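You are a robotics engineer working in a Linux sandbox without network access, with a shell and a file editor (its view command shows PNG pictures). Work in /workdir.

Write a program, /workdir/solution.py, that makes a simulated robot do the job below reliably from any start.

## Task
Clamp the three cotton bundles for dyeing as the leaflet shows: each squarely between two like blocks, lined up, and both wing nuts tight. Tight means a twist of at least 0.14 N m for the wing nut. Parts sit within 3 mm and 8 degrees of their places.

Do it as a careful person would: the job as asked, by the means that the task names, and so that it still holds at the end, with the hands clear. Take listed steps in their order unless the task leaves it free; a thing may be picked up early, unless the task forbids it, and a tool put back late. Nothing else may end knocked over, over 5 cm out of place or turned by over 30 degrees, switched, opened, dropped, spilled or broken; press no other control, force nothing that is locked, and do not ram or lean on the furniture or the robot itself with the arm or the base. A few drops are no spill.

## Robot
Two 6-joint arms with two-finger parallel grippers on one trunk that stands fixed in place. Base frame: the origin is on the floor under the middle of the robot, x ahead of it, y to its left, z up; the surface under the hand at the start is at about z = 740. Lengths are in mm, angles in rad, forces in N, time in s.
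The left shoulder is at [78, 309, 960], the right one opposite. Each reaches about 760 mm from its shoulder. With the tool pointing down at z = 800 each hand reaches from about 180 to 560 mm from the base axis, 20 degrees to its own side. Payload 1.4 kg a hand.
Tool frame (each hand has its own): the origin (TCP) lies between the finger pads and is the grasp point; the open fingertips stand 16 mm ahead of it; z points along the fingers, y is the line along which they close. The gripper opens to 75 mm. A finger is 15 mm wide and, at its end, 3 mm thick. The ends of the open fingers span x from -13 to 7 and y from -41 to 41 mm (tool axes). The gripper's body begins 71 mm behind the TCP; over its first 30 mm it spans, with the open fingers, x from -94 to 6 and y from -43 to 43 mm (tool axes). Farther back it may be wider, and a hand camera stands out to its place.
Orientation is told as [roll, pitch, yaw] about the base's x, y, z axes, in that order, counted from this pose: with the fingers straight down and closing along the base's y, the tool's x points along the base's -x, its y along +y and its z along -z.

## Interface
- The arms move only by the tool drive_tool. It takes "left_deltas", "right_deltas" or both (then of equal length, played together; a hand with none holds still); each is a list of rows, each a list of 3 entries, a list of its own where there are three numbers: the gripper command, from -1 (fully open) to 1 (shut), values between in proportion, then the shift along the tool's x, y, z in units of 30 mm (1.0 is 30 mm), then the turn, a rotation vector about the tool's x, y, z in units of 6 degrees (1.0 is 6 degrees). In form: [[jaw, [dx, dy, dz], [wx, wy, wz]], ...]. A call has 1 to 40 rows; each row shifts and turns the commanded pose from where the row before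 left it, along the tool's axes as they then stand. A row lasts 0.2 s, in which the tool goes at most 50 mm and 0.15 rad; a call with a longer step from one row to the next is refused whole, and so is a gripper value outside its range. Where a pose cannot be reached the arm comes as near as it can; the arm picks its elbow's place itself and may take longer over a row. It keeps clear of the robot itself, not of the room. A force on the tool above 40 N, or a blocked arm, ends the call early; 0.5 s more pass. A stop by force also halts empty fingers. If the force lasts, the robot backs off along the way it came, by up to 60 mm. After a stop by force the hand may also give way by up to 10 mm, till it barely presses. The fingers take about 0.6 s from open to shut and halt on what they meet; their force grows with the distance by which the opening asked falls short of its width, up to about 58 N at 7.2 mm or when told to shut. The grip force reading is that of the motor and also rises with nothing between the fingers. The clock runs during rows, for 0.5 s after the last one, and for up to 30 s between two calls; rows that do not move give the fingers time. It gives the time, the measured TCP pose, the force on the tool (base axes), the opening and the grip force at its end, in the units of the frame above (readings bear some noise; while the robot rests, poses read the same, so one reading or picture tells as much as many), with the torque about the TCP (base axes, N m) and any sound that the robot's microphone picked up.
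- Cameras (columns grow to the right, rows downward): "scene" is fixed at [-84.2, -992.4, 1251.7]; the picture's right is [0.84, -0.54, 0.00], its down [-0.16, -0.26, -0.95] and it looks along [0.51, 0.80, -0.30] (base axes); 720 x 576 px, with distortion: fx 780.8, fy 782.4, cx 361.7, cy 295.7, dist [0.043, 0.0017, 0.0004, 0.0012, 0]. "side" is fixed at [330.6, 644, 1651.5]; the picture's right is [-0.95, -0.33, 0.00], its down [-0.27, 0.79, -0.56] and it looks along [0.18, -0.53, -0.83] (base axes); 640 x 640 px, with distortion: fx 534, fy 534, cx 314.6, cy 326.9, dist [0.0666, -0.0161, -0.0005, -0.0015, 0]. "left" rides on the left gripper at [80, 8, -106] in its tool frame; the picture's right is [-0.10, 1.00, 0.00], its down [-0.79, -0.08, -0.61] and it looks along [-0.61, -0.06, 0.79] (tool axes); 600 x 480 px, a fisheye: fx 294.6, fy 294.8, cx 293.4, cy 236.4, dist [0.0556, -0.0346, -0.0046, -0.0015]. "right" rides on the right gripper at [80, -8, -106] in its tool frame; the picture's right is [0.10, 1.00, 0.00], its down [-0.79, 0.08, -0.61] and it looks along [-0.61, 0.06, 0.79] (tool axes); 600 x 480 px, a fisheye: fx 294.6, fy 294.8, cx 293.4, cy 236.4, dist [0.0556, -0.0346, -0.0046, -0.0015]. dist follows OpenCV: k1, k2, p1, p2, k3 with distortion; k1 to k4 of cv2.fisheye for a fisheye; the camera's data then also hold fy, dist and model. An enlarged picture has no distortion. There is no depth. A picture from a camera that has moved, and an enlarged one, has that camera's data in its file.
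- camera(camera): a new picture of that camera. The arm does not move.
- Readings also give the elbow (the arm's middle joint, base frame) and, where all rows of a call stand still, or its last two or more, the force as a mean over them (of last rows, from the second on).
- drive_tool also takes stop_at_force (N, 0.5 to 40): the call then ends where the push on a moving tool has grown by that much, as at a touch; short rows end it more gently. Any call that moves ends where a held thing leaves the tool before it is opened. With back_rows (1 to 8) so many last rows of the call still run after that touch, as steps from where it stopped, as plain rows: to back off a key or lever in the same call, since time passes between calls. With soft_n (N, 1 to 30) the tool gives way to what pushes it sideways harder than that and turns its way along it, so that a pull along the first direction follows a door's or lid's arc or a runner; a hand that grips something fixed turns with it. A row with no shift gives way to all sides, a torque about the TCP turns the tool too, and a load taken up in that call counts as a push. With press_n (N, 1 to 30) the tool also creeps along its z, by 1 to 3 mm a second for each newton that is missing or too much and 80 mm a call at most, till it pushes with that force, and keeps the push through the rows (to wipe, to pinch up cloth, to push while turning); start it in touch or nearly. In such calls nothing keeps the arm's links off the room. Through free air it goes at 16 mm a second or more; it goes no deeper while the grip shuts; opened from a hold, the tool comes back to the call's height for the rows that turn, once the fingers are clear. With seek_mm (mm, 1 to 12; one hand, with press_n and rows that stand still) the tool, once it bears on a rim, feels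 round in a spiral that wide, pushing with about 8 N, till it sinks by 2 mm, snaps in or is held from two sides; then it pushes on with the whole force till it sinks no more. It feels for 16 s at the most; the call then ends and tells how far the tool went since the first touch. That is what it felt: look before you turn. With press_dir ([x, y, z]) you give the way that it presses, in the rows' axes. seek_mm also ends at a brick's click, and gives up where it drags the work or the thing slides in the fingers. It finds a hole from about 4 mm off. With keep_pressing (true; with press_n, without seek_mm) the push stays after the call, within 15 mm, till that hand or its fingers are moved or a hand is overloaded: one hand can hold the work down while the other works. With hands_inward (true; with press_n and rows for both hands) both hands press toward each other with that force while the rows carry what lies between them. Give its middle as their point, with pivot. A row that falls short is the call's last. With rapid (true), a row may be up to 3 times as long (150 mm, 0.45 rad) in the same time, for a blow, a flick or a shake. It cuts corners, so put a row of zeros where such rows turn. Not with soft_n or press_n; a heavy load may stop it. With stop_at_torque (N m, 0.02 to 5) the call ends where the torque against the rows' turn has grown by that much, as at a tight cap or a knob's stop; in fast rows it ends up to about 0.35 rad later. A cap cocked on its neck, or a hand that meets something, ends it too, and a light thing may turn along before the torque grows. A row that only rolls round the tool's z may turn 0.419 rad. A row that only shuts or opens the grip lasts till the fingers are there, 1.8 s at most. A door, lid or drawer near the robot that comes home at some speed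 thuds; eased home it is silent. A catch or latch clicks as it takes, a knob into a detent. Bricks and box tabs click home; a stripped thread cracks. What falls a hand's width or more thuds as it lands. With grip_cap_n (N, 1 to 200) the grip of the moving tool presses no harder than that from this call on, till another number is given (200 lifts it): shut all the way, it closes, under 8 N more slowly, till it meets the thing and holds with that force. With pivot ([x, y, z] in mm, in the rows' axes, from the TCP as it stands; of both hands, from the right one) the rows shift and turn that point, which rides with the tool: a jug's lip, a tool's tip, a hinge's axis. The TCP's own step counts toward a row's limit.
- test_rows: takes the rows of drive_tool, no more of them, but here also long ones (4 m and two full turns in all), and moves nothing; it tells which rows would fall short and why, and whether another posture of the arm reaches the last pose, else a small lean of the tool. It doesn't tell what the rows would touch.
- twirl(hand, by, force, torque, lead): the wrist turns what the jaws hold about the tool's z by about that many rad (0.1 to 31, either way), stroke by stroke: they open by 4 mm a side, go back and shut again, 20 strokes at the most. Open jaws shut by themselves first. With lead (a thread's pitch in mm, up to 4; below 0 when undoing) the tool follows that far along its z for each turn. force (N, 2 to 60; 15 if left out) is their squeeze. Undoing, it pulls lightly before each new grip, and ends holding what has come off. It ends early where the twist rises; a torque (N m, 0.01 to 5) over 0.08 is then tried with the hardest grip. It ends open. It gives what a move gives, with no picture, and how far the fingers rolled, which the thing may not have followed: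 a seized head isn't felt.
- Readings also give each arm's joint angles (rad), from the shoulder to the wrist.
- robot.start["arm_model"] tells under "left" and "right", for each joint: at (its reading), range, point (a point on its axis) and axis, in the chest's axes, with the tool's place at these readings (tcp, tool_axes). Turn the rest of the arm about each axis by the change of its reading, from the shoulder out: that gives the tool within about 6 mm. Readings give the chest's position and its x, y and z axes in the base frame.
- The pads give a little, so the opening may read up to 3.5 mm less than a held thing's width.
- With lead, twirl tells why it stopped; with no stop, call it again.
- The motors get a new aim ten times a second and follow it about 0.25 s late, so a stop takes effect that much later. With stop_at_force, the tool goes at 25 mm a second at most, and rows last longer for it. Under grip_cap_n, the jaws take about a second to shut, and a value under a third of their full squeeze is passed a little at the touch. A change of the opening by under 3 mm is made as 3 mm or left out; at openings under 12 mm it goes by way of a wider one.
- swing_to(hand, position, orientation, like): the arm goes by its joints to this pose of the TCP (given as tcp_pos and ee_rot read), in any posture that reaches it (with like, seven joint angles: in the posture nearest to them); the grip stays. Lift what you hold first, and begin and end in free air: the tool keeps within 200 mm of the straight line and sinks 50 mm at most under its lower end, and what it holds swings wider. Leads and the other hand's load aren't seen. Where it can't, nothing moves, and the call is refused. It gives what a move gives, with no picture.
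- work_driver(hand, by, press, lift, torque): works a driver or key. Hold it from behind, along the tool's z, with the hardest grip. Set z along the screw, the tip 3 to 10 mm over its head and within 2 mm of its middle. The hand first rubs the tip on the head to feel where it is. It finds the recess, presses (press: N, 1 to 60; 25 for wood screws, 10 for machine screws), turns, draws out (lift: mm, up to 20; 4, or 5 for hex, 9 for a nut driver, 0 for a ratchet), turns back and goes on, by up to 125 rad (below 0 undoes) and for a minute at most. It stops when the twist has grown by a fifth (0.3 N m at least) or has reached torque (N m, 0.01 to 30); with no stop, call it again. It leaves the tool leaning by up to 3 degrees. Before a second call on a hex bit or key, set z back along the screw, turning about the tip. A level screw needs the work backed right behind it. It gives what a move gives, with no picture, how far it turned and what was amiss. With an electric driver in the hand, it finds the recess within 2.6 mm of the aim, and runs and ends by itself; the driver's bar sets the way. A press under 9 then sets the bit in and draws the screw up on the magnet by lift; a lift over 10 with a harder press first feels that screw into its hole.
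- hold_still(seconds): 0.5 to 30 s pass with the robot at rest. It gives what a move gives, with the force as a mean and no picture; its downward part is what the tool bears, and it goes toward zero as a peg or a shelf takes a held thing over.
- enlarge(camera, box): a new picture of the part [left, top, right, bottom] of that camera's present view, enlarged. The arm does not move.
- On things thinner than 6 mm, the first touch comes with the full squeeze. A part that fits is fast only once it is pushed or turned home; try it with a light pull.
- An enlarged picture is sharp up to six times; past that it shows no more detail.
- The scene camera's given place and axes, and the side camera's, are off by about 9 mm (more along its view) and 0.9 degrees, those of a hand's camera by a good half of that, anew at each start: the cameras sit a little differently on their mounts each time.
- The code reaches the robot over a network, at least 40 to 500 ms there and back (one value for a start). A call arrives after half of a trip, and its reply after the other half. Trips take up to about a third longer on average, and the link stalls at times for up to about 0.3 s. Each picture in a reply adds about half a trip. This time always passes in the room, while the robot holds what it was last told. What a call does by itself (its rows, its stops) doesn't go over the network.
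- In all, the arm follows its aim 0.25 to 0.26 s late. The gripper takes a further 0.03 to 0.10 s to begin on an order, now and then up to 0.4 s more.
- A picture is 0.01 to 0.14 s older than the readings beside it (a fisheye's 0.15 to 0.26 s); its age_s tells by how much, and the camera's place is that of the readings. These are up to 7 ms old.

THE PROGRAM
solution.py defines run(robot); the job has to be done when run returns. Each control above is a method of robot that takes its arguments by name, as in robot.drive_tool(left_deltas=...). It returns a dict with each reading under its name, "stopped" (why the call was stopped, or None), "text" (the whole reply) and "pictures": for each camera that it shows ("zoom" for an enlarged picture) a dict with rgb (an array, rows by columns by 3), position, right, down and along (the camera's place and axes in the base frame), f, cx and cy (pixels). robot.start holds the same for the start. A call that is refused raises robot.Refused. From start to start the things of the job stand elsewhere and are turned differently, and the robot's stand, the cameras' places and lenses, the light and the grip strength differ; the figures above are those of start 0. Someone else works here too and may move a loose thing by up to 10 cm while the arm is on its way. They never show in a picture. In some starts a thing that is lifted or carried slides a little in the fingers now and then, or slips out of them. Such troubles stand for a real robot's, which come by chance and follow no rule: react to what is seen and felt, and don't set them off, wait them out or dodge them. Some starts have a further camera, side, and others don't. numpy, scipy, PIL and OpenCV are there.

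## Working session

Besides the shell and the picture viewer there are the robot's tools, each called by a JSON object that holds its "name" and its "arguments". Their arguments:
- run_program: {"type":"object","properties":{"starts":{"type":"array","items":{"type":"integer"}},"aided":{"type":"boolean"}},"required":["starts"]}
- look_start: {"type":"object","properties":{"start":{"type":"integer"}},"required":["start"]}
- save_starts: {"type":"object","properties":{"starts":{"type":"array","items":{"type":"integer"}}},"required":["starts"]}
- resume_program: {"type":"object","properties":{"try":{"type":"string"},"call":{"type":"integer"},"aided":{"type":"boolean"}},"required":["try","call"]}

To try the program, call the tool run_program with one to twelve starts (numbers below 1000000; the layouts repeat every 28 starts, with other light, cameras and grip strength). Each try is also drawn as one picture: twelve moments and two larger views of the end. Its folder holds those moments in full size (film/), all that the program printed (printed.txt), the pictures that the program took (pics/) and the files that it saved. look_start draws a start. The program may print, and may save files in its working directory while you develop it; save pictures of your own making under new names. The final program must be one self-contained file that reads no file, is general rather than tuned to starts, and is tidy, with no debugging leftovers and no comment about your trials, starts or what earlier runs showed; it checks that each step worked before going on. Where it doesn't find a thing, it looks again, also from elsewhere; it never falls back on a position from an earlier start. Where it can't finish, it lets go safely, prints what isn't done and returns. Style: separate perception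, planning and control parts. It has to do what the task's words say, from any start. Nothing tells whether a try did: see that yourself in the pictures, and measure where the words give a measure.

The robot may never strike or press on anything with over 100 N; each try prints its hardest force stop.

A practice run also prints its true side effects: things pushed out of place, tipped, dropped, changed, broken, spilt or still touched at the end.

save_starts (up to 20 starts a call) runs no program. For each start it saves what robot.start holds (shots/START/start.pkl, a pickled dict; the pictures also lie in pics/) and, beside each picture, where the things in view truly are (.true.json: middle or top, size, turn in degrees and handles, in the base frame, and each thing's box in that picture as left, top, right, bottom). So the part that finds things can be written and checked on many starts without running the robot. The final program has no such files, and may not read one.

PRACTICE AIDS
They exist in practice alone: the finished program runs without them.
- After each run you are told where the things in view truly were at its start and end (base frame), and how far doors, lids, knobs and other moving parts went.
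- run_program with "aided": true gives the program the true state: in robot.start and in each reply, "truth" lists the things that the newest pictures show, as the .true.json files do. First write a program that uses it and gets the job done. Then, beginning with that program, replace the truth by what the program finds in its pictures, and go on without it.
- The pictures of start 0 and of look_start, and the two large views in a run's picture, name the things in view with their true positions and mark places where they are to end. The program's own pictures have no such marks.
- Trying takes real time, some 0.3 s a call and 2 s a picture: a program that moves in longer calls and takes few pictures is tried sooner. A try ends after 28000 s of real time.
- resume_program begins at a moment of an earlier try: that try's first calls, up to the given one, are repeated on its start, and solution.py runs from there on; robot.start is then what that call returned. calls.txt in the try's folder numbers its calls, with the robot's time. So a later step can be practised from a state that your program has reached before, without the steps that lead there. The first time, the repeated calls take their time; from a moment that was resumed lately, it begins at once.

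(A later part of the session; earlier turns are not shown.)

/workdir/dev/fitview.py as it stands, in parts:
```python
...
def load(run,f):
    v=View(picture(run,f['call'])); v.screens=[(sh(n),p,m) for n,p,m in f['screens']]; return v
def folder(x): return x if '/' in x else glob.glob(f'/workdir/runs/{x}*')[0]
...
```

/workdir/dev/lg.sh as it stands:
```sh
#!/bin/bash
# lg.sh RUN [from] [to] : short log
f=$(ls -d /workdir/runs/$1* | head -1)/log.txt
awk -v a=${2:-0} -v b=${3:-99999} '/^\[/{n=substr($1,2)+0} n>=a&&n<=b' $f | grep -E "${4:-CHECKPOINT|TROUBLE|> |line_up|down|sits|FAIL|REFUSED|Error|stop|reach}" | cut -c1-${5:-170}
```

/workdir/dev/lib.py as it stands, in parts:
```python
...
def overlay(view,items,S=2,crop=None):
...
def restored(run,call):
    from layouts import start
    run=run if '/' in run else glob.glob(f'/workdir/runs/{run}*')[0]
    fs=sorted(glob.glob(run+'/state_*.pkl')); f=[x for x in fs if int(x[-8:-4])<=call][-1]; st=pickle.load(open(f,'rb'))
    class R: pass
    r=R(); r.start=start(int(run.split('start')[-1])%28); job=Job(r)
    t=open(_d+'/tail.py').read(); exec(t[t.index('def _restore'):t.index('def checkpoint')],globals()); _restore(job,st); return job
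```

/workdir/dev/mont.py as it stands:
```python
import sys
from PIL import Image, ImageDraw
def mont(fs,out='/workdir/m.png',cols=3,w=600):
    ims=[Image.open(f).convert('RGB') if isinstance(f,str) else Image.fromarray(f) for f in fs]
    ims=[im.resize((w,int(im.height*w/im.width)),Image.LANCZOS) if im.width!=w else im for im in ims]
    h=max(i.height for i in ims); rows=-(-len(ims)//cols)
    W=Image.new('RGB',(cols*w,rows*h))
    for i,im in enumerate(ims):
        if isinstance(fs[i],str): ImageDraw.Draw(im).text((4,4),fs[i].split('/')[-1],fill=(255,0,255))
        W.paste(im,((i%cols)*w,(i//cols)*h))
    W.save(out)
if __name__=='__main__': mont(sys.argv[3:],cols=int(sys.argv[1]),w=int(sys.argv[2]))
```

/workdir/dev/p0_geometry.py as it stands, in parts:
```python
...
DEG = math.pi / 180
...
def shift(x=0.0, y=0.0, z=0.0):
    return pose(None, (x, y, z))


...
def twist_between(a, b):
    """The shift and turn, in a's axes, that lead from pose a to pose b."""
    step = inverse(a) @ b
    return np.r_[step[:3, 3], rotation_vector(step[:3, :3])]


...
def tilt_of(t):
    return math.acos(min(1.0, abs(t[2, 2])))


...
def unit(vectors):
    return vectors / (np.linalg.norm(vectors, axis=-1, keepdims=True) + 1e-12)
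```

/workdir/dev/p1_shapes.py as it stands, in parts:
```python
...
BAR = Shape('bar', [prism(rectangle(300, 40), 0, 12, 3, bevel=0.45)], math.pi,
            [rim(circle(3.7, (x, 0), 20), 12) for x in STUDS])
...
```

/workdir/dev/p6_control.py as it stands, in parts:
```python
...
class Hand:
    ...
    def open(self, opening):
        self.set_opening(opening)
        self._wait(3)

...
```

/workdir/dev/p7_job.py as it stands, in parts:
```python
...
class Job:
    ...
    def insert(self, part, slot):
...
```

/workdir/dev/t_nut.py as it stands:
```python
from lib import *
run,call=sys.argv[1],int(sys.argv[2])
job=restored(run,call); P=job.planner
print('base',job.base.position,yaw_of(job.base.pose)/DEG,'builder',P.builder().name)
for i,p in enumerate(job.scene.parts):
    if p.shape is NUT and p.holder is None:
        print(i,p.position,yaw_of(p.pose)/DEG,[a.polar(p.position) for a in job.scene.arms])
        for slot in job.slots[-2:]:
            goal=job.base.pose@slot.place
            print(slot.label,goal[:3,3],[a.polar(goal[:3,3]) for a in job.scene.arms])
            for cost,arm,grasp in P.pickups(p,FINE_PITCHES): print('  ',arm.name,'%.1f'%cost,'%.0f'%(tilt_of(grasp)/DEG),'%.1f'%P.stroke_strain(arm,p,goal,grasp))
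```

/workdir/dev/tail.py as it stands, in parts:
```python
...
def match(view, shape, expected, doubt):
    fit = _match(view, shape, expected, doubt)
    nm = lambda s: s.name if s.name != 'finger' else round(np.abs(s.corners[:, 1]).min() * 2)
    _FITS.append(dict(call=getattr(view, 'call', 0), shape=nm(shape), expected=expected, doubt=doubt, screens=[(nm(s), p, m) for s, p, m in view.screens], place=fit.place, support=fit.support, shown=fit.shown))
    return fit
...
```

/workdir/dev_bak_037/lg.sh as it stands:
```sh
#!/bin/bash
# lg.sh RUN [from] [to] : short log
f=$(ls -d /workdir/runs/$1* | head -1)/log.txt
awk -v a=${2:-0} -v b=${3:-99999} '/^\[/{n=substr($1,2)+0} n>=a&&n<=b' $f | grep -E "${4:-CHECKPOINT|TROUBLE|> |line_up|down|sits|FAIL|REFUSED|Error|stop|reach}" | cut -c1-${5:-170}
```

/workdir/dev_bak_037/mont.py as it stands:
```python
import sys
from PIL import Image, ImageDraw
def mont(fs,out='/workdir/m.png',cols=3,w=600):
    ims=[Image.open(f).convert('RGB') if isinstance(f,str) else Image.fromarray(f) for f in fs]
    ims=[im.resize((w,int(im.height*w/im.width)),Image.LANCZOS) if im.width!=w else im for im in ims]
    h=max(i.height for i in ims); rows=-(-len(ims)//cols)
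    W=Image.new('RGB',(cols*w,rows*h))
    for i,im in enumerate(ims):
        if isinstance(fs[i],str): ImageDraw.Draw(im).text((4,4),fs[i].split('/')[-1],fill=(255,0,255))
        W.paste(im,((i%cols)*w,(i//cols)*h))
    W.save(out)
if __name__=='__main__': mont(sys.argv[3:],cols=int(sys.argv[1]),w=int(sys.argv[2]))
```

```bash
cd /workdir/dev; ./lg.sh 039_start30 300 999 "CHECKPOINT|TROUBLE|> " | head -24; export OMP_NUM_THREADS=1; python t_nut.py 039_start30 470; echo; ./lg.sh 039_start36 250 400 "CHECKPOINT|TROUBLE|> " | head -12; echo;  ./lg.sh 039_start38 0 999 "TROUBLE|stopped|sits|> (bring|recover|fit)|draw_in" 200
```

```text
[336 680s] CHECKPOINT fill wing nut by the round blocks
[336 680s] > take nut11 right
[344 701s] > start_nut nut11 wing nut by the round blocks
[370 746s] CHECKPOINT fill wing nut by the triangle blocks
[370 746s] > bring nut12  
[370 746s] > take nut12 right
[376 759s] > set_down nut12 
[381 769s] CHECKPOINT fill wing nut by the triangle blocks
[381 769s] > bring nut12  
[381 769s] > take nut12 left
[388 790s] > set_down nut12 
[393 801s] CHECKPOINT fill wing nut by the triangle blocks
[393 801s] > bring nut12  
[393 801s] > take nut12 left
[402 815s] > set_down nut12 
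[407 824s] CHECKPOINT fill wing nut by the triangle blocks
[407 824s] > bring nut12  
[407 824s] > take nut12 left
[413 834s] > set_down nut12 
[418 844s] CHECKPOINT fill wing nut by the triangle blocks
[418 844s] > bring nut12  
[418 844s] > take nut12 left
[424 854s] > set_down nut12 
[429 863s] CHECKPOINT fill wing nut by the triangle blocks
base [383.71 141.83 740.55] 100.21777635686313 builder left
12 [481.42 340.45 740.  ] 95.17032130084579 [(0.09568504043314842, 423.36038128522756), (0.9888075477047453, 766.662230129483)]
wing nut by the round blocks [407.05  14.03 816.7 ] [(-0.6891994871534036, 449.69145252658905), (0.7354923279620191, 468.03982704222324)]
   left 0.3 14 102.8
   left 0.5 3 102.8
   left 0.8 24 102.8
   left 1.0 8 234.0
wing nut by the triangle blocks [360.93 269.91 816.4 ] [(-0.09966262226035176, 302.43110684965245), (1.084975006943373, 644.4805102950882)]
   left 0.3 14 103.0
   left 0.5 3 102.9
   left 0.8 24 103.0
   left 1.0 8 103.1

[259 421s] TROUBLE in draw_in the bar is not where it was
[259 421s] TROUBLE in bring the bar is not where it was
[259 421s] TROUBLE in fill the bar is not where it was
[259 421s] > recover
[298 532s] CHECKPOINT fill bar
[298 532s] TROUBLE in fill no bar is found
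[298 532s] > recover
[334 635s] CHECKPOINT fill bar
[334 635s] TROUBLE in fill no bar is found
[334 635s] > recover
[371 740s] CHECKPOINT fill bar
[371 740s] TROUBLE in fill no bar is found

[72 183s]   sits lower round block (-0.7 0.2 -0.8|1.2 0.4 -0.4)
[92 217s]   sits lower square block (-0.1 -0.4 -0.1|-0.1 1.1 -0.4)
[112 250s]   sits lower triangle block (0.4 0.7 0.7|-2.3 0.0 -0.2)
[137 291s]   sits bundle on the round block (-0.6 0.2 0.1|0.1 0.0 -0.1)
[137 291s] > bring bundle6  
[170 356s]   sits bundle on the square block (-0.1 -0.4 0.1|0.8 0.1 0.3)
[170 356s] > bring bundle8  
[178 383s] drive_tool left 6  [422.4, 504.0, 766.1] F [-6.16, -5.36, 11.34] T [0.01, 0.07, -0.03] w 51.6 12.5 stopped in row 6 (left hand): the force on the tool passed its limit at 40 N (the readings
[178 383s] TROUBLE in set_down stopped in row 6 (left hand): the force on the tool passed its limit at 40 N (the readings are from after the stop); the commanded pose is now the measured one
[178 383s] TROUBLE in bring stopped in row 6 (left hand): the force on the tool passed its limit at 40 N (the readings are from after the stop); the commanded pose is now the measured one
[178 383s] TROUBLE in fill stopped in row 6 (left hand): the force on the tool passed its limit at 40 N (the readings are from after the stop); the commanded pose is now the measured one
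[178 383s] > recover
[183 397s] > bring bundle8  
[221 464s]   sits bundle on the triangle block (-0.0 -0.1 0.0|0.0 0.0 -0.1)
[221 464s] > bring round3  
[256 531s]   sits upper round block (-0.5 -0.4 -0.0|0.0 0.0 0.0)
[256 531s] > bring square4  
[299 604s]   sits upper square block (-0.0 1.8 -0.0|0.0 0.0 -0.5)
[319 632s]   sits upper square block (0.0 0.2 -0.0|0.0 0.1 0.0)
[350 678s]   sits upper triangle block (-0.1 1.5 -0.0|-0.0 0.1 -0.1)
[350 678s] > bring bar9  
[350 678s] CHECKPOINT draw_in bar9  
[367 727s] > fit_bar bar9 bar
[406 798s]   sits bar (0.1 -0.0 -0.0|0.6 -0.0 -0.0)
[406 798s]   sits bar (0.0 0.0 0.0|0.0 0.0 0.0)
```

```bash
cd /workdir/dev; export OMP_NUM_THREADS=1; cat > /tmp/d.py <<'EOF'
import sys; sys.path.insert(0,'/workdir/dev')
from lib import *
job=restored('039_start30',470); P=job.planner
for i,p in enumerate(job.scene.parts): print(i,p.shape.name,p.position,'%.1f'%(tilt_of(p.pose)/DEG),p.holder is job.base)
EOF
python /tmp/d.py; ./lg.sh 039_start30 355 371 "." 200 | grep -v -E "measure #.* (round|square|triangle|bundle)" | tail -22; ./lg.sh 039_start38 170 183 "." 190
```

```text
0 round [396.25  67.77 788.62] 0.6 True
1 square [383.75 141.85 752.55] 0.2 True
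2 triangle [374.21 217.36 752.45] 0.2 True
3 round [397.23  67.06 752.64] 0.2 True
4 square [382.92 141.22 788.84] 0.5 True
5 triangle [374.23 216.94 788.35] 0.4 True
6 bundle [397.76  66.11 768.84] 0.2 True
7 bundle [383.48 141.75 768.86] 0.3 True
8 bundle [370.18 217.56 768.58] 0.9 True
9 bar [382.96 148.61 810.79] 0.5 True
10 base [383.71 141.83 740.55] 0.2 False
11 nut [407.07  14.04 822.06] 0.2 True
12 nut [481.42 340.45 740.  ] 0.0 False
[361 725s]   measure #549 bar 9 OK sup 0.77 shown 0.49 d 261 (1.0 0.2 -0.2|-0.2 -0.2 0.1) onbase est (0.6 -0.3 63.8 yaw -0.0 tilt 0.4) true (0.0 0.0 64.0 yaw -180.0 tilt 0.0) 0
[361 725s]   measure #550 base 10 OK sup 0.84 shown 0.32 d 298 (-0.5 0.3 0.5|0.1 0.1 0.2) err [-1.7  1.4  0.8] 0.4
[362 725s]   measure #551 bar 9 OK sup 0.73 shown 0.26 d 260 (0.0 0.5 0.2|0.0 0.1 -0.0) onbase est (0.6 -0.3 63.7 yaw -0.1 tilt 0.4) true (0.0 0.0 64.0 yaw -180.0 tilt 0.0) 0
[362 725s]   measure #552 base 10 OK sup 0.93 shown 0.05 d 298 (-0.2 0.1 0.2|0.1 0.1 -0.0) err [-1.7  1.5  0.9] 0.3
[362 725s]   measure #553 nut 11 OK sup 0.87 shown 0.87 d 143 (0.0 -0.0 0.0|0.0 0.1 -0.2) onbase est (-131.0 0.4 98.6 yaw 122.1 tilt 0.2) true (-130.9 0.7 99.0 yaw -58.0 tilt 0.0) 0
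[362 725s]   line_up (0.8 0.6 -0.9|0.1 -0.2 0.1)
[363 729s] drive_tool right 6  [408.4, 18.2, 851.0] F [-0.14, -0.12, 3.25] T [-0.01, 0.04, -0.01] w 34.6 55.8 
[364 732s] drive_tool right 12 {'stop_at_torque': 0.15} [403.0, 17.9, 851.9] F [-0.07, -0.51, 3.87] T [-0.03, 0.05, 0.02] w 34.6 56.3 
[365 735s] drive_tool right 11 {'stop_at_torque': 0.15} [400.7, 21.5, 847.5] F [0.08, -0.17, 2.23] T [-0.04, 0.04, 0.0] w 34.6 56.0 
[366 739s] drive_tool right 14 {'stop_at_torque': 0.15} [403.2, 24.7, 846.2] F [-1.74, -2.23, 2.01] T [-0.16, 0.24, 0.03] w 34.6 55.5 
[367 739s]   measure #555 bar 9 OK sup 0.61 shown 0.31 d 137 (10.0 8.0 7.0|-2.3 -0.1 0.3) onbase est (5.3 -0.2 70.5 yaw -0.1 tilt 0.7) true (1.0 -0.2 64.0 yaw -180.0 tilt 0.0) 0
[367 739s]   measure #557 base 10 OK sup 0.55 shown 0.10 d 197 (-3.2 -7.5 0.0|0.2 0.1 -0.2) err [-4.2  0.6  1. ] 0.3
[368 739s]   measure #558 bar 9 FAIL sup 0.48 shown 0.09 d 137 (1.2 -2.8 1.2|1.3 0.4 0.1) 
[368 739s]   measure #559 base 10 FAIL sup 0.00 shown 0.01 d 197 (0.0 0.0 0.0|0.0 0.0 0.0) 
[368 739s]   measure #560 nut 11 OK sup 0.87 shown 0.88 d 143 (-0.1 0.1 -0.1|0.0 0.4 0.2) onbase est (-128.7 -2.4 81.4 yaw -57.7 tilt 1.6) true (-129.9 0.6 82.0 yaw 122.0 tilt 0.0) 0
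[368 739s]   pressed (-128.7 -2.4 -6.1 yaw -57.7 tilt 1.6) give 0.2
[369 744s] drive_tool right 3  [404.5, 25.8, 846.2] F [-1.78, -1.56, 0.59] T [-0.05, 0.01, 0.02] w 47.6 0.0 
[370 746s] drive_tool right 6  [404.5, 25.6, 889.6] F [1.18, 1.39, -0.42] T [-0.01, -0.01, -0.02] w 47.6 0.1 
[370 746s] CHECKPOINT fill wing nut by the triangle blocks
[370 746s] > bring nut12  
[370 746s] > take nut12 right
[371 751s] drive_tool right 15  [391.4, -47.8, 808.4] F [0.63, 0.33, 0.12] T [0.04, 0.02, -0.04] w 57.6 0.0 
[170 356s]   measure #249 bundle 6 OK sup 0.81 shown 1.00 d 175 (0.1 -0.1 0.4|2.3 0.3 0.0) onbase est (-0.1 -0.4 28.1 yaw 0.3 tilt 0.8) true (0.0 0.0 28.0 yaw 91.0 tilt 0.0) 0
[170 356s]   sits bundle on the square block (-0.1 -0.4 0.1|0.8 0.1 0.3)
[170 356s] CHECKPOINT fill bundle on the triangle block
[170 356s] > bring bundle8  
[170 356s] > take bundle8 left
[171 365s] drive_tool left 22  [590.0, -49.4, 820.3] F [1.2, -0.49, 0.25] T [0.03, 0.0, 0.02] w 73.7 0.1 
[172 365s]   measure #250 bundle 8 OK sup 0.96 shown 1.00 d 163 (-0.1 1.0 -1.0|0.3 -1.1 -0.0) err [-4.2  1.9 -0.3] -0.8
[173 368s] drive_tool left 7  [591.5, -53.2, 768.1] F [-0.94, 0.83, 0.76] T [0.03, 0.0, -0.01] w 73.7 0.1 
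[174 371s] drive_tool left 6 {'grip_cap_n': 15} [591.6, -53.7, 766.6] F [0.98, -0.51, 0.38] T [0.03, 0.04, -0.03] w 51.6 12.0 
[175 373s] drive_tool left 6  [592.6, -54.7, 812.8] F [-1.86, 1.55, -0.68] T [-0.04, 0.0, 0.0] w 51.6 12.3 
[175 373s] > set_down bundle8 
[176 380s] drive_tool left 32  [420.5, 503.2, 806.5] F [-0.86, -0.16, 0.72] T [-0.02, 0.02, 0.03] w 51.6 12.2 
[177 380s]   measure #251 triangle 5 OK sup 0.95 shown 0.84 d 251 (-0.4 -2.5 -0.0|-0.3 0.1 -0.0) err [-11.1   2.4   0. ] -0.0
[177 380s]   measure #252 bar 9 OK sup 0.80 shown 0.52 d 421 (-0.4 -0.2 -0.4|-1.8 -0.5 -0.2) err [-5.2  3.1 -0.8] 0.1
[178 383s] drive_tool left 6  [422.4, 504.0, 766.1] F [-6.16, -5.36, 11.34] T [0.01, 0.07, -0.03] w 51.6 12.5 stopped in row 6 (left hand): the force on the tool passed its limit at 40 N (th
[178 383s] TROUBLE in set_down stopped in row 6 (left hand): the force on the tool passed its limit at 40 N (the readings are from after the stop); the commanded pose is now the measured one
[178 383s] TROUBLE in bring stopped in row 6 (left hand): the force on the tool passed its limit at 40 N (the readings are from after the stop); the commanded pose is now the measured one
[178 383s] TROUBLE in fill stopped in row 6 (left hand): the force on the tool passed its limit at 40 N (the readings are from after the stop); the commanded pose is now the measured one
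[178 383s] > recover
[178 383s] > set_down bundle8 
[179 391s] drive_tool left 34  [589.1, -52.9, 815.8] F [-0.08, 0.14, 0.18] T [-0.01, 0.02, 0.03] w 51.6 12.6 
[181 393s] drive_tool left 7  [594.0, -54.0, 766.3] F [-3.31, 2.44, 1.44] T [0.01, 0.04, 0.01] w 51.6 12.3 
[182 395s] drive_tool left 3  [594.7, -54.6, 766.5] F [-3.08, 2.1, 1.01] T [0.0, 0.0, 0.03] w 63.6 0.0 
[183 397s] drive_tool left 6  [593.8, -53.8, 811.2] F [-0.73, 0.39, -0.01] T [0.05, -0.01, -0.01] w 63.6 0.0 
[183 397s] CHECKPOINT fill bundle on the triangle block
[183 397s] > bring bundle8  
[183 397s] > take bundle8 left
```

```bash
cd /workdir/dev; ./lg.sh 039_start36 248 266 "." 190; ./lg.sh 039_start36 266 330 "bar" 190 | head; echo; ./lg.sh 039_start38 335 420 "triangle|line_up|down|> |CHECK" 200
```

```text
[248 393s]   measure #408 bundle 7 OK sup 0.63 shown 0.90 d 201 (-0.5 0.1 0.0|-0.1 -0.1 -0.2) onbase est (77.2 0.2 28.1 yaw -89.4 tilt 0.1) true (77.0 -0.3 28.0 yaw 90.0 tilt 0.0) 0
[248 393s]   measure #409 triangle 2 OK sup 0.92 shown 1.00 d 185 (-0.1 -0.6 -0.7|0.5 -0.7 -0.5) onbase est (75.7 -4.0 48.0 yaw 119.5 tilt 0.2) true (69.9 -8.2 48.0 yaw 119.0 tilt 0.0) 0
[248 393s]   sits upper triangle block (0.1 0.2 -0.0|0.1 -0.2 -0.5)
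[248 393s] CHECKPOINT fill bar
[248 393s] > bring bar9  
[248 393s] CHECKPOINT draw_in bar9  
[249 400s] drive_tool left 17  [580.4, -17.2, 815.8] F [-1.83, 1.74, 0.49] T [0.02, 0.01, -0.01] w 62.3 0.1 
[250 400s]   measure #410 bar 9 OK sup 0.96 shown 0.74 d 195 (0.8 -1.6 0.3|0.2 -0.1 -0.3) err [-0.9 -1.9 -0.9] 0.1
[250 400s]   measure #411 bundle 6 OK sup 0.75 shown 0.35 d 297 (2.3 1.6 -2.3|0.2 -0.3 0.4) onbase est (0.8 0.5 28.4 yaw 0.0 tilt 0.4) true (1.0 1.0 28.0 yaw 90.0 tilt 0.0) 0
[251 406s] drive_tool left 6 {'grip_cap_n': 20} [580.7, -18.9, 816.2] F [-0.64, 0.6, -0.02] T [-0.03, -0.01, 0.01] w 0.0 1.1 
[252 408s] drive_tool left 5  [579.4, -14.9, 772.4] F [0.5, 0.2, 0.7] T [-0.02, 0.01, 0.02] w 0.0 1.5 
[253 410s] drive_tool left 6 {'press_n': 5, 'press_dir': [0.0004006480138774806, -0.40575212365933794, 0.9139830707552007]} [582.4, -16.0, 767.6] F [-1.6, 0.53, 4.53] T [-0.02, 0.04, 0.03] w
[254 415s] drive_tool left 21 {'press_n': 5, 'press_dir': [-0.00404584364321115, -0.4213415298406227, 0.9068930181563748]} [483.8, 14.6, 757.2] F [6.04, -3.54, 3.23] T [-0.03, -0.02, 0.02] w
[255 416s] drive_tool left 5 {'press_n': 5, 'press_dir': [-0.019262115135580862, -0.07553245048339124, 0.9969572808523334]} [472.4, 17.2, 756.5] F [6.07, -3.4, 4.52] T [-0.08, -0.04, 0.03] w
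[256 418s] drive_tool left 6  [449.7, 29.4, 794.2] F [0.19, 0.46, -0.75] T [0.02, -0.03, -0.04] w 0.0 1.3 
[257 420s] drive_tool left 6  [450.3, 30.4, 838.3] F [-1.37, 0.93, -0.63] T [0.05, -0.01, -0.02] w 0.0 2.0 
[258 421s] drive_tool left 3  [448.7, 30.5, 838.3] F [1.67, -1.52, -0.26] T [0.03, 0.0, 0.0] w 74.5 0.0 
[259 421s]   measure #412 bar 9 FAIL sup 0.01 shown 0.39 d 216 (-10.8 -32.6 0.1|-0.2 0.1 -17.6) 
[259 421s]   measure #414 base 10 OK sup 0.63 shown 0.44 d 268 (1.9 -0.5 3.9|-6.0 1.8 -1.6) err [-6.4  4.   2.4] -0.2
[259 421s]   measure #416 bundle 6 OK sup 0.89 shown 0.40 d 245 (3.3 9.7 -1.0|0.3 0.1 -0.2) onbase est (0.8 0.5 28.4 yaw 0.0 tilt 0.4) true (1.0 1.0 28.0 yaw 90.0 tilt 0.0) 0
[259 421s]   measure #417 square 4 OK sup 0.84 shown 0.58 d 232 (-0.7 -0.4 -0.2|-0.1 0.3 -1.9) onbase est (-0.7 -0.1 48.0 yaw 89.7 tilt 0.1) true (-1.0 0.0 48.0 yaw -1.0 tilt 0.0) 0
[259 421s]   measure #418 bundle 7 OK sup 0.89 shown 0.42 d 271 (2.8 -0.6 -3.6|-0.9 -0.5 -0.4) onbase est (77.2 0.2 28.1 yaw -89.4 tilt 0.1) true (77.0 -0.3 28.0 yaw 90.0 tilt 0.0) 0
[259 421s]   measure #419 triangle 2 OK sup 0.99 shown 0.21 d 262 (-0.5 0.4 -1.0|-0.1 0.0 0.4) onbase est (75.6 -4.0 48.0 yaw 119.7 tilt 0.2) true (69.9 -8.2 48.0 yaw 119.0 tilt 0.0) 0
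[259 421s]   measure #420 bundle 8 OK sup 0.76 shown 0.76 d 249 (-0.5 -0.2 -0.9|0.1 -0.2 -0.8) onbase est (-75.9 0.2 28.1 yaw 179.6 tilt 0.8) true (-76.0 1.3 28.0 yaw -1.0 tilt 0.0) 0
[259 421s]   measure #421 round 0 OK sup 0.97 shown 0.99 d 237 (-0.5 1.0 -0.3|-0.5 -0.2 0.8) onbase est (-76.5 -1.3 48.0 yaw 161.5 tilt 0.3) true (-76.0 0.3 12.0 yaw -85.0 tilt 0.0) 0
[259 421s] TROUBLE in draw_in the bar is not where it was
[259 421s] TROUBLE in bring the bar is not where it was
[259 421s] TROUBLE in fill the bar is not where it was
[259 421s] > recover
[260 426s] drive_tool left 4  [448.8, 32.0, 881.5] F [0.49, -0.64, -0.56] T [-0.01, 0.02, -0.05] w 74.5 0.1 
[261 426s]   measure #422 base 10 OK sup 0.81 shown 0.54 d 303 (0.5 1.9 -0.5|0.7 -0.1 0.6) err [0.9 0.6 0.6] -1.1
[261 426s]   measure #423 bundle 6 OK sup 0.78 shown 0.63 d 281 (-0.2 -0.2 -0.3|-0.0 -0.2 0.7) onbase est (0.8 0.5 28.4 yaw 0.1 tilt 0.4) true (1.0 1.0 28.0 yaw 90.0 tilt 0.0) 0
[261 426s]   measure #424 square 4 OK sup 0.77 shown 0.67 d 264 (-0.0 0.2 1.6|-0.6 0.6 -0.2) onbase est (-0.8 -0.3 48.2 yaw 89.8 tilt 0.1) true (-1.0 0.0 48.0 yaw -1.0 tilt 0.0) 0
[261 426s]   measure #425 bundle 7 OK sup 0.88 shown 0.62 d 302 (0.5 -0.1 -0.2|0.0 0.0 -0.3) onbase est (77.1 0.2 28.1 yaw -89.4 tilt 0.1) true (77.0 -0.3 28.0 yaw 90.0 tilt 0.0) 0
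[261 426s]   measure #426 triangle 2 OK sup 0.96 shown 0.78 d 289 (0.0 0.1 0.2|-0.3 0.5 0.6) onbase est (75.6 -4.1 48.0 yaw 119.7 tilt 0.2) true (76.0 1.7 12.0 yaw 0.0 tilt 0.0) 0
[261 426s]   measure #427 bundle 8 OK sup 0.81 shown 0.81 d 280 (0.1 -0.4 0.4|0.0 -0.2 -0.1) onbase est (-75.9 0.2 28.1 yaw 179.6 tilt 0.8) true (-76.0 1.3 28.0 yaw -1.0 tilt 0.0) 0
[261 426s]   measure #428 round 0 OK sup 0.95 shown 1.00 d 265 (0.1 0.3 0.4|0.0 0.0 0.5) onbase est (-76.5 -1.3 48.1 yaw 161.7 tilt 0.3) true (-76.0 0.3 12.0 yaw -85.0 tilt 0.0) 0
[261 426s]   adopt #429 bar 9 FAIL sup 0.83 shown 0.65 d 253 (37.3 1.5 10.7|-3.3 0.0 0.1) 
[262 434s] drive_tool left 24  [373.6, 171.9, 931.1] F [0.06, 0.41, 0.22] T [0.01, 0.0, 0.0] w 74.5 0.0 
[263 434s]   measure #430 base 10 OK sup 0.91 shown 0.46 d 328 (0.4 -1.4 -0.9|0.7 0.0 0.2) err [0.7 0.6 0.4] -1.0
[263 434s]   measure #431 round 0 OK sup 0.88 shown 1.00 d 251 (-0.3 0.5 -0.5|-0.2 0.2 0.4) onbase est (-76.5 -1.3 48.0 yaw 161.7 tilt 0.3) true (-76.0 0.3 12.0 yaw -85.0 tilt 0.0) 0
[263 434s]   measure #432 bundle 8 OK sup 0.85 shown 0.89 d 270 (-0.3 -0.2 -0.2|-0.2 -0.0 0.1) onbase est (-75.9 0.2 28.1 yaw 179.6 tilt 0.8) true (-76.0 1.3 28.0 yaw -1.0 tilt 0.0) 0
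[263 434s]   measure #433 square 4 OK sup 0.86 shown 1.00 d 288 (-0.4 0.1 0.8|-0.8 -0.6 -0.1) onbase est (-0.7 -0.3 48.2 yaw 89.8 tilt 0.1) true (-1.0 0.0 48.0 yaw -1.0 tilt 0.0) 0
[263 434s]   measure #434 bundle 6 OK sup 0.91 shown 0.83 d 305 (0.0 0.1 -0.3|0.0 -0.0 0.2) onbase est (0.8 0.5 28.4 yaw 0.1 tilt 0.4) true (1.0 1.0 28.0 yaw 90.0 tilt 0.0) 0
[263 434s]   measure #435 triangle 2 OK sup 0.89 shown 0.67 d 340 (-0.4 -0.1 -1.0|-0.5 -0.0 -0.0) onbase est (75.7 -4.1 47.9 yaw 119.7 tilt 0.2) true (76.0 1.7 12.0 yaw 0.0 tilt 0.0) 0
[263 434s]   measure #436 bundle 7 OK sup 0.82 shown 0.61 d 354 (-0.3 0.0 -0.3|-0.1 0.1 0.1) onbase est (77.1 0.2 28.1 yaw -89.4 tilt 0.1) true (77.0 -0.3 28.0 yaw 90.0 tilt 0.0) 0
[264 438s] drive_tool left 17  [308.1, 414.3, 937.9] F [-0.27, 0.13, 0.95] T [-0.02, -0.01, -0.02] w 74.5 0.1 
[265 443s] drive_tool right 17  [376.6, -169.6, 932.0] F [0.03, -0.28, 0.49] T [-0.02, 0.03, 0.01] w 74.5 0.0 
[266 443s]   measure #437 base 10 OK sup 0.90 shown 0.50 d 385 (0.9 0.4 -1.3|0.6 -0.4 0.2) err [0.7 0.4 0.2] -0.9
[266 443s]   measure #438 triangle 2 OK sup 0.82 shown 1.00 d 298 (0.5 0.3 0.5|0.5 -0.7 -0.2) onbase est (75.5 -4.1 48.0 yaw 119.7 tilt 0.2) true (76.0 1.7 12.0 yaw 0.0 tilt 0.0) 0
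[266 443s]   measure #439 bundle 7 OK sup 0.93 shown 0.79 d 312 (0.0 0.2 0.9|-0.2 0.1 -0.2) onbase est (77.1 0.2 28.2 yaw -89.4 tilt 0.1) true (77.0 -0.3 28.0 yaw 90.0 tilt 0.0) 0
[266 443s]   measure #440 bundle 6 OK sup 0.91 shown 0.73 d 364 (0.4 0.1 0.6|0.1 0.0 -0.2) onbase est (0.8 0.5 28.4 yaw 0.1 tilt 0.4) true (1.0 1.0 28.0 yaw 90.0 tilt 0.0) 0
[266 443s]   measure #441 square 4 OK sup 0.86 shown 1.00 d 353 (0.5 0.4 0.2|1.2 -0.1 -0.3) onbase est (-0.7 -0.3 48.3 yaw 89.8 tilt 0.1) true (-1.0 0.0 48.0 yaw -1.0 tilt 0.0) 0
[266 443s]   measure #442 bundle 8 OK sup 0.83 shown 0.60 d 424 (-0.1 0.0 0.8|-0.0 -0.2 0.1) onbase est (-75.9 0.2 28.1 yaw 179.6 tilt 0.8) true (-76.0 1.3 28.0 yaw -1.0 tilt 0.0) 0
[266 443s]   measure #443 round 0 OK sup 0.89 shown 1.00 d 413 (0.1 0.6 0.4|0.1 -0.6 0.2) onbase est (-76.5 -1.4 48.1 yaw 161.8 tilt 0.3) true (-76.0 0.3 12.0 yaw -85.0 tilt 0.0) 0
[269 453s]   adopt #449 bar 9 FAIL sup 0.52 shown 0.98 d 340 (-0.9 6.8 9.0|-5.4 -1.5 0.6) 
[272 463s]   adopt #456 bar 9 FAIL sup 0.57 shown 0.96 d 327 (0.1 5.1 10.5|-6.6 2.0 -0.8) 
[298 532s]   adopt #483 bar 9 FAIL sup 0.68 shown 0.61 d 349 (2.0 3.6 12.1|-4.0 -1.0 0.3) 
[298 532s] CHECKPOINT fill bar
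[298 532s] TROUBLE in fill no bar is found
[307 560s]   adopt #503 bar 9 FAIL sup 0.53 shown 0.99 d 341 (0.3 4.5 8.6|-5.8 -3.4 2.4) 
[310 571s]   adopt #511 bar 9 FAIL sup 0.52 shown 0.95 d 327 (0.5 6.6 11.6|-5.0 0.6 0.1) 
[323 609s]   adopt #532 bar 9 FAIL sup 0.97 shown 0.61 d 511 (32.3 -4.3 1.5|-1.6 -0.1 -0.0) 

[337 662s]   measure #515 triangle 5 OK sup 0.96 shown 0.72 d 141 (0.7 0.3 0.2|0.3 -1.0 0.5) onbase est (75.2 -4.1 49.8 yaw 0.1 tilt 0.7) true (71.6 -7.2 12.0 yaw 120.0 tilt 0.0) 0
[337 662s]   line_up (-0.8 -0.1 0.3|0.3 -0.6 0.1)
[340 666s]   measure #524 triangle 5 OK sup 0.96 shown 0.74 d 141 (0.3 0.4 0.4|0.3 -0.1 -0.1) onbase est (77.1 -4.8 49.6 yaw 0.2 tilt 0.3) true (71.6 -7.2 12.0 yaw 120.0 tilt 0.0) 0
[340 666s]   line_up (1.1 -0.8 0.1|-0.0 -0.3 0.2)
[343 669s]   measure #533 triangle 5 OK sup 0.95 shown 0.72 d 142 (-0.5 -0.2 -0.1|-0.5 0.6 -0.2) onbase est (76.6 -4.6 49.2 yaw -0.3 tilt 0.6) true (71.6 -7.2 12.0 yaw 120.0 tilt 0.0) 0
[343 669s]   line_up (0.6 -0.6 -0.3|-0.4 0.4 -0.3)
[346 673s]   measure #542 triangle 5 OK sup 0.96 shown 0.72 d 142 (-0.2 -0.1 -0.2|-0.0 0.3 -0.2) onbase est (75.3 -3.1 49.6 yaw -0.0 tilt 0.5) true (71.6 -7.2 12.0 yaw 120.0 tilt 0.0) 0
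[346 673s]   line_up (-0.7 0.9 0.1|0.1 0.5 -0.0)
[346 673s]   down (-0.7 0.9 1.6|0.1 0.5 -0.0)
[350 678s]   measure #551 triangle 5 OK sup 0.93 shown 1.00 d 175 (0.4 0.4 -0.3|-0.0 0.3 -0.1) onbase est (75.9 -2.5 48.0 yaw -0.1 tilt 0.1) true (71.6 -7.2 12.0 yaw 120.0 tilt 0.0) 0
[350 678s]   sits upper triangle block (-0.1 1.5 -0.0|-0.0 0.1 -0.1)
[350 678s] CHECKPOINT fill bar
[350 678s] > bring bar9  
[350 678s] CHECKPOINT draw_in bar9  
[361 713s]   measure #556 triangle 5 OK sup 0.88 shown 0.96 d 227 (-0.1 -0.0 0.3|1.1 0.0 0.6) onbase est (75.9 -2.5 48.0 yaw -0.0 tilt 0.1) true (71.6 -7.2 12.0 yaw 120.0 tilt 0.0) 0
[361 713s] CHECKPOINT fill bar
[361 713s] > take bar9 left
[367 727s] > fit_bar bar9 bar
[406 798s] CHECKPOINT fill wing nut by the round blocks
[406 798s] > take nut12 left
[414 819s] > start_nut nut12 wing nut by the round blocks
[417 824s]   line_up (2.0 -1.8 -0.1|-1.0 0.1 0.4)
[420 827s]   line_up (0.4 1.9 -0.6|-0.1 -0.1 -0.7)
```

```bash
cd /workdir/dev; export OMP_NUM_THREADS=1; python fitview.py 039_start36 412 429 449 456 483 532 full
```

```text
(no output)
```

View /workdir/m.png

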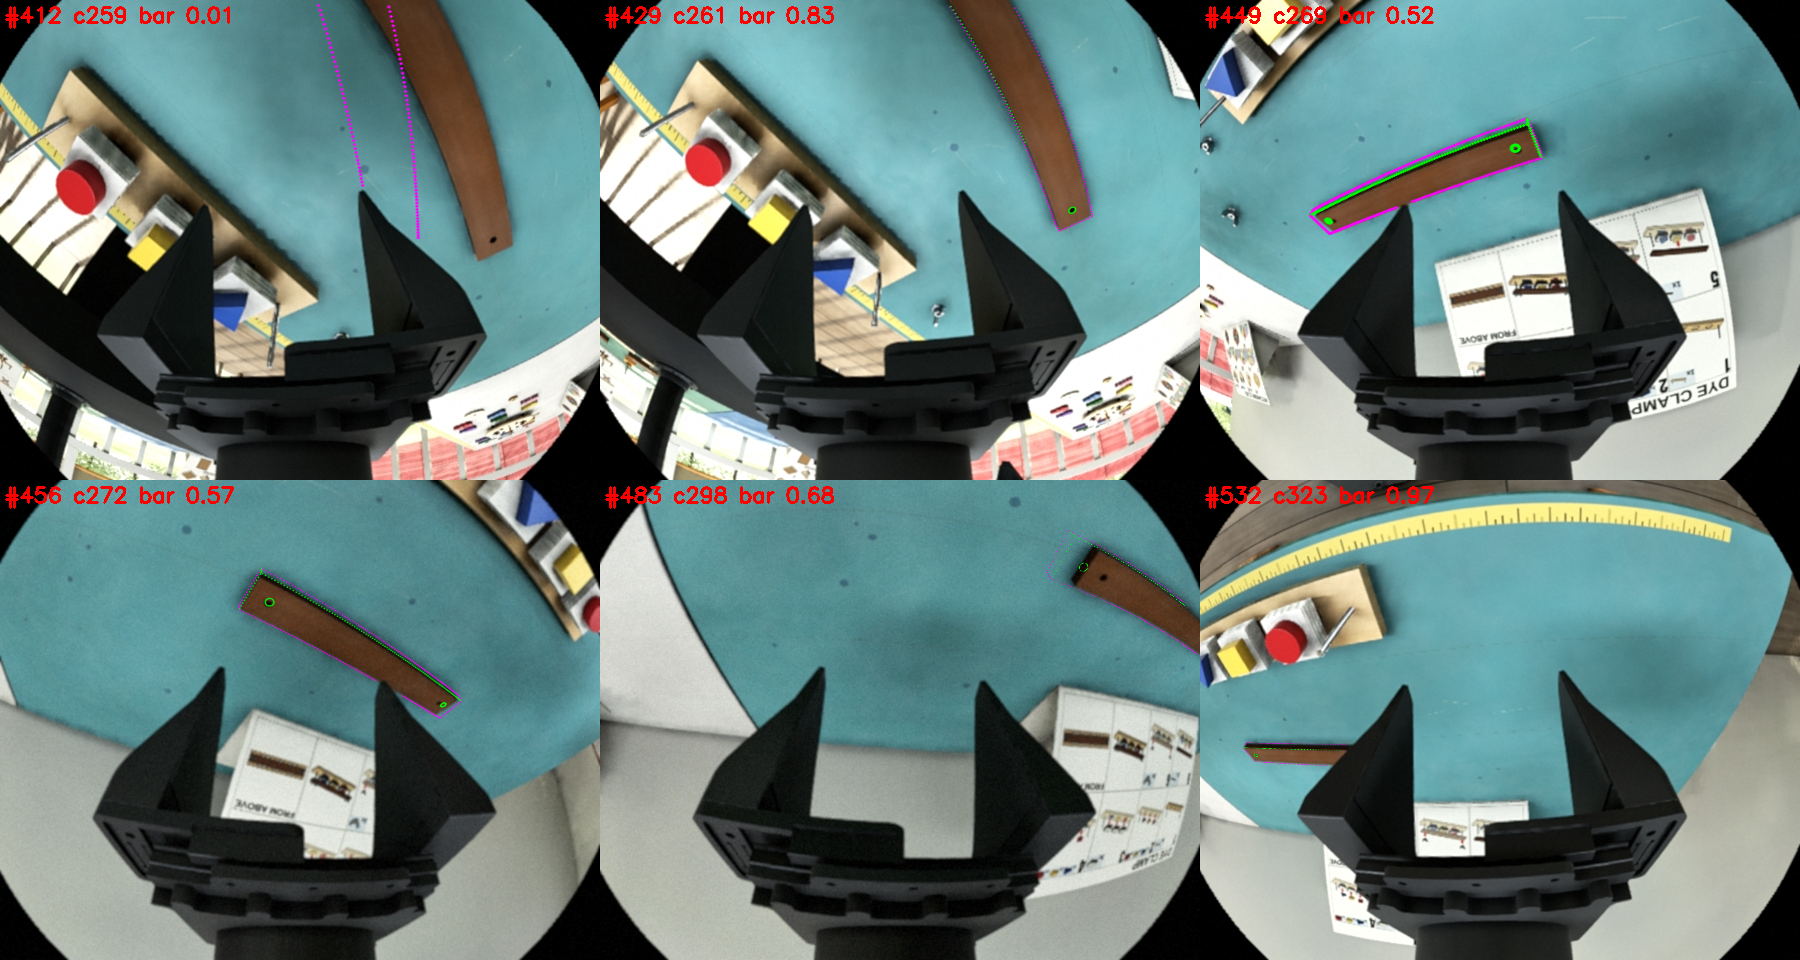

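```bash
cd /workdir/dev; export OMP_NUM_THREADS=1; cat > /tmp/d.py <<'EOF'
import sys; sys.path.insert(0,'/workdir/dev')
from fitview import *
run=folder('039_start36'); F=pickle.load(open(run+'/fits.pkl','rb')); ims=[]
for i in (449,456):
    f=F[i]; v=load(run,f); print(np.sqrt(np.diag(f['doubt']))*[1,1,1,57,57,57])
    for pl in (f['expected'],f['place']):
        im=overlay(v,[(BAR,pl)],S=4,crop=20); ims.append(im[im.shape[0]//5:-im.shape[0]//5])
mont(ims,cols=2,w=800)
EOF
python /tmp/d.py
```

```text
[4.87 4.92 1.19 0.41 0.38 2.98]
[4.98 4.6  1.08 0.4  0.38 2.98]
```

View /workdir/m.png

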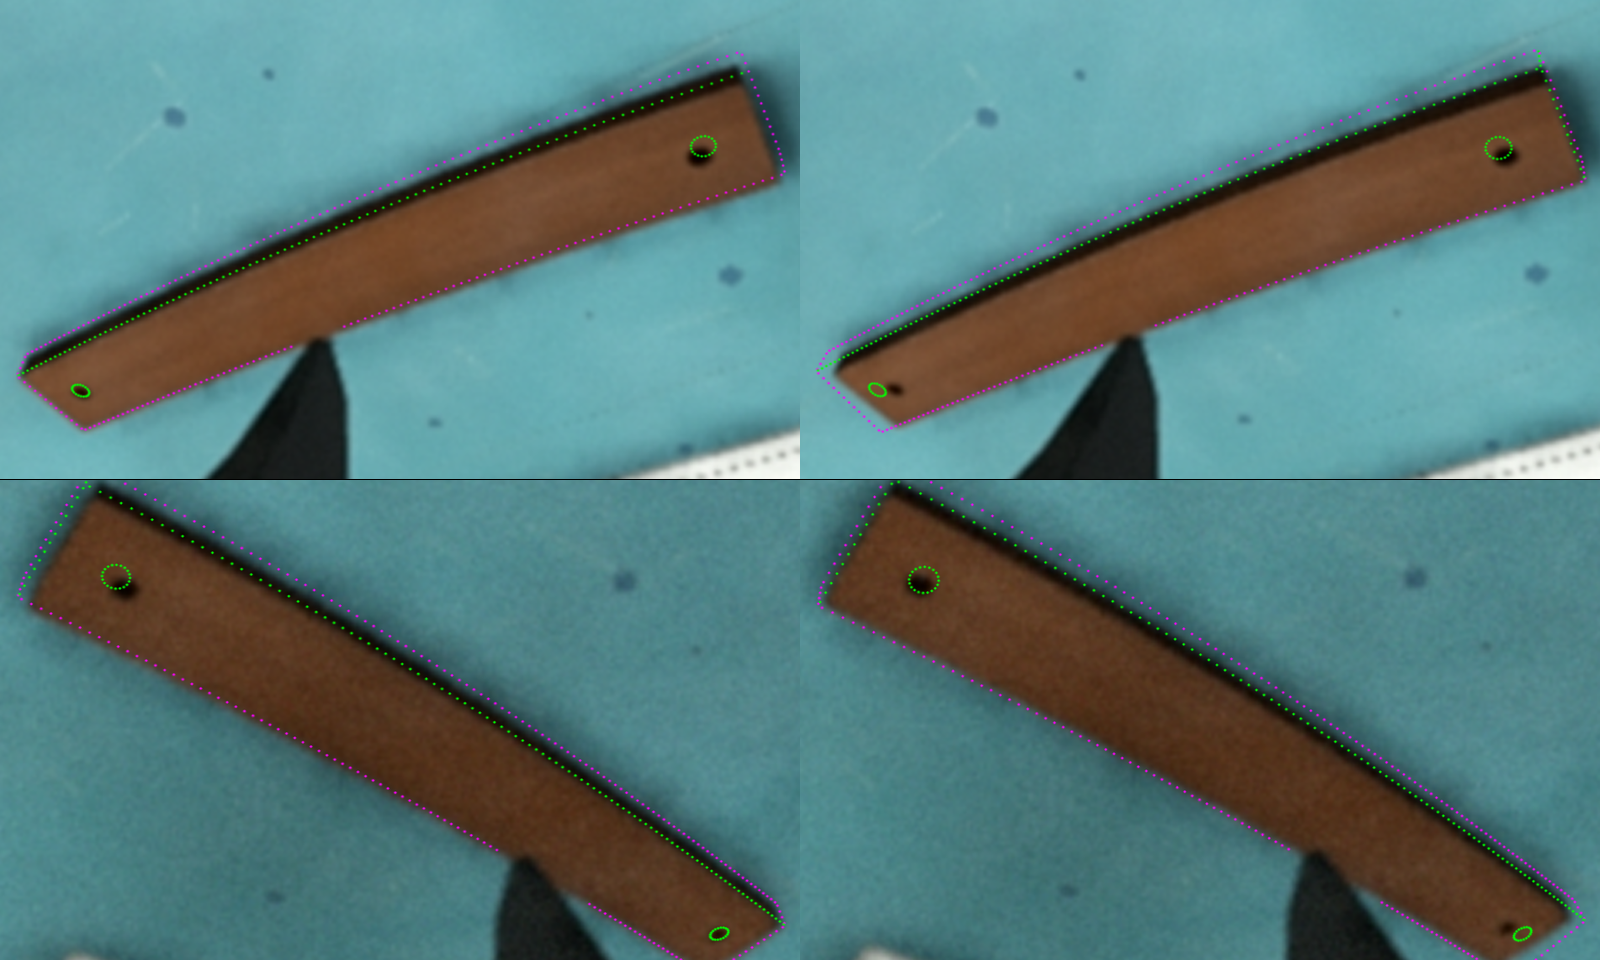

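```bash
cd /workdir/dev; export OMP_NUM_THREADS=1; cat > /tmp/d.py <<'EOF'
import sys; sys.path.insert(0,'/workdir/dev')
from fitview import *
run=folder('039_start36'); F=pickle.load(open(run+'/fits.pkl','rb')); ims=[]
for i in (449,456,503,511):
    f=F[i]; v=load(run,f)
    s=unit(f['expected'][:3,3])
    for d in (0,6,12,18):
        fit=match(v,BAR,shift(*d*s)@f['expected'],f['doubt']); t=twist_between(f['expected'],fit.place); print(i,d,'%.2f'%fit.support,t[:3],t[3:]/DEG)
EOF
python /tmp/d.py; ./lg.sh 039_start36 0 20 "bar|calib" 150; ./lg.sh 039_start36 267 272 "." 150 | cut -c1-150; grep errors ../runs/039_start36/log.txt
```

```text
449 0 0.52 [-0.86  6.8   8.97] [-5.45 -1.51  0.61]
449 6 0.53 [-0.14  4.09  7.05] [-6.83 -2.92  1.79]
449 12 0.54 [-0.41  3.03  5.88] [-7.59 -2.54  1.54]
449 18 0.55 [-0.64  1.84  4.84] [-8.48 -2.09  1.27]
456 0 0.57 [ 0.11  5.07 10.47] [-6.59  1.97 -0.8 ]
456 6 0.63 [0.22 3.59 8.68] [-7.92  2.23 -0.91]
456 12 0.66 [0.94 1.44 5.26] [-8.36  1.97 -0.77]
456 18 0.69 [1.34 1.66 6.09] [-9.84  0.98 -0.19]
503 0 0.53 [0.27 4.52 8.61] [-5.78 -3.36  2.4 ]
503 6 0.54 [-0.03  3.38  7.42] [-6.76 -2.97  2.12]
503 12 0.55 [-0.37  2.23  6.05] [-7.65 -2.5   1.78]
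503 18 0.57 [-0.64  0.86  4.83] [-8.55 -1.99  1.46]
511 0 0.52 [ 0.51  6.6  11.59] [-4.96  0.58  0.07]
511 6 0.56 [-0.05  4.31  9.27] [-7.06  1.8  -0.63]
511 12 0.62 [0.33 1.68 5.62] [-7.87  2.14 -0.86]
511 18 0.65 [ 1.5  -0.45  2.56] [-8.53  1.19 -0.24]
[1 0s] calibrate True 0.85 (3.2 0.7 1.6|-0.2 0.4 0.4)
[3 0s] calibrate True 0.84 (-4.4 2.7 4.9|-0.3 -0.3 -0.0)
[11 19s]   adopt #32 bar 9 FAIL sup 0.57 shown 0.95 d 351 (-1.0 10.8 12.1|-5.0 -0.2 -0.2) 
[15 30s]   adopt #42 bar 9 OK sup 0.94 shown 0.73 d 447 (11.5 -3.8 1.9|-1.6 -0.1 0.0) err [-7.8 -3.5  0. ] 0.5
[17 35s]   measure #43 bar 9 OK sup 0.94 shown 0.91 d 351 (1.6 -6.1 -3.3|-1.7 0.2 -0.3) err [-7.2 -4.  -0.1] 0.0
[267 448s] drive_tool right 17  [311.4, -424.2, 941.4] F [1.38, -0.11, 0.02] T [0.0, 0.03, 0.02] w 74.5 0.1 
[268 453s] drive_tool left 20  [481.5, 127.6, 909.9] F [1.18, -0.47, 0.69] T [0.0, 0.02, 0.01] w 74.5 0.0 
[269 453s]   measure #444 base 10 OK sup 0.94 shown 0.15 d 289 (-0.5 0.6 0.3|0.1 -0.1 -0.0) err [1.  0.4 0.2] -0.9
[269 453s]   measure #445 bundle 6 OK sup 0.75 shown 0.33 d 266 (1.6 -2.1 0.3|-0.3 0.4 0.5) onbase est (0.8 0.5 28.4 yaw 0.0 tilt 0.4) true (1.0 1.0 2
[269 453s]   measure #446 square 4 FAIL sup 0.91 shown 0.52 d 248 (0.7 0.9 0.2|-0.5 -0.2 -0.5) 
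[269 453s]   measure #447 bundle 7 OK sup 0.81 shown 0.49 d 308 (1.3 -2.8 1.4|0.3 -0.2 -0.7) onbase est (77.1 0.1 28.2 yaw -89.5 tilt 0.1) true (77.0 
[269 453s]   measure #448 triangle 2 OK sup 0.98 shown 0.44 d 296 (0.2 -0.3 -0.5|-0.2 0.3 0.1) onbase est (75.5 -4.1 48.0 yaw 119.7 tilt 0.2) true (76
[269 453s]   adopt #449 bar 9 FAIL sup 0.52 shown 0.98 d 340 (-0.9 6.8 9.0|-5.4 -1.5 0.6) 
[270 459s] drive_tool left 20  [314.4, 416.2, 938.5] F [-0.38, 0.36, 0.74] T [0.01, 0.01, 0.0] w 74.5 0.1 
[271 463s] drive_tool right 20  [486.4, -126.1, 912.5] F [0.07, 0.33, 0.79] T [-0.04, -0.01, -0.01] w 74.5 0.0 
[272 463s]   measure #450 base 10 OK sup 0.97 shown 0.19 d 343 (-0.6 1.6 1.3|-0.8 0.0 -0.1) err [0.9 0.4 0.3] -0.8
[272 463s]   measure #451 bundle 7 OK sup 0.79 shown 0.40 d 271 (2.6 3.3 4.2|0.3 -0.4 -0.6) onbase est (77.1 0.1 28.2 yaw -89.5 tilt 0.1) true (77.0 -
[272 463s]   measure #452 bundle 6 OK sup 0.72 shown 0.43 d 320 (2.3 -1.9 -0.2|0.2 0.2 0.7) onbase est (0.8 0.4 28.5 yaw 0.0 tilt 0.4) true (1.0 1.0 2
[272 463s]   measure #453 square 4 OK sup 0.80 shown 0.35 d 310 (0.2 0.2 -0.7|0.3 0.2 -0.0) onbase est (-0.7 -0.3 48.2 yaw 89.7 tilt 0.1) true (-1.0 0
[272 463s]   measure #454 bundle 8 FAIL sup 0.47 shown 0.38 d 379 (-0.0 0.8 0.1|-0.1 -0.1 0.5) 
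[272 463s]   measure #455 round 0 OK sup 0.85 shown 0.32 d 369 (-0.0 0.3 -0.1|0.1 0.1 0.2) onbase est (-76.5 -1.4 48.1 yaw 161.8 tilt 0.3) true (-76.0
[272 463s]   adopt #456 bar 9 FAIL sup 0.57 shown 0.96 d 327 (0.1 5.1 10.5|-6.6 2.0 -0.8) 
[593 1370s] left errors [-0.1  0.3  0.6 -2.  -0.7  2.6  0.2  0.6  1.3 -0.2 -0.1 -0. ] [1.2 3.5 8. ]
[593 1370s] right errors [ 0.3  0.3  0.4  1.7 -0.6  2.1  0.4  0.7  0.4 -0.  -0.5 -0.2] [13.6  3.6  6.3]
```

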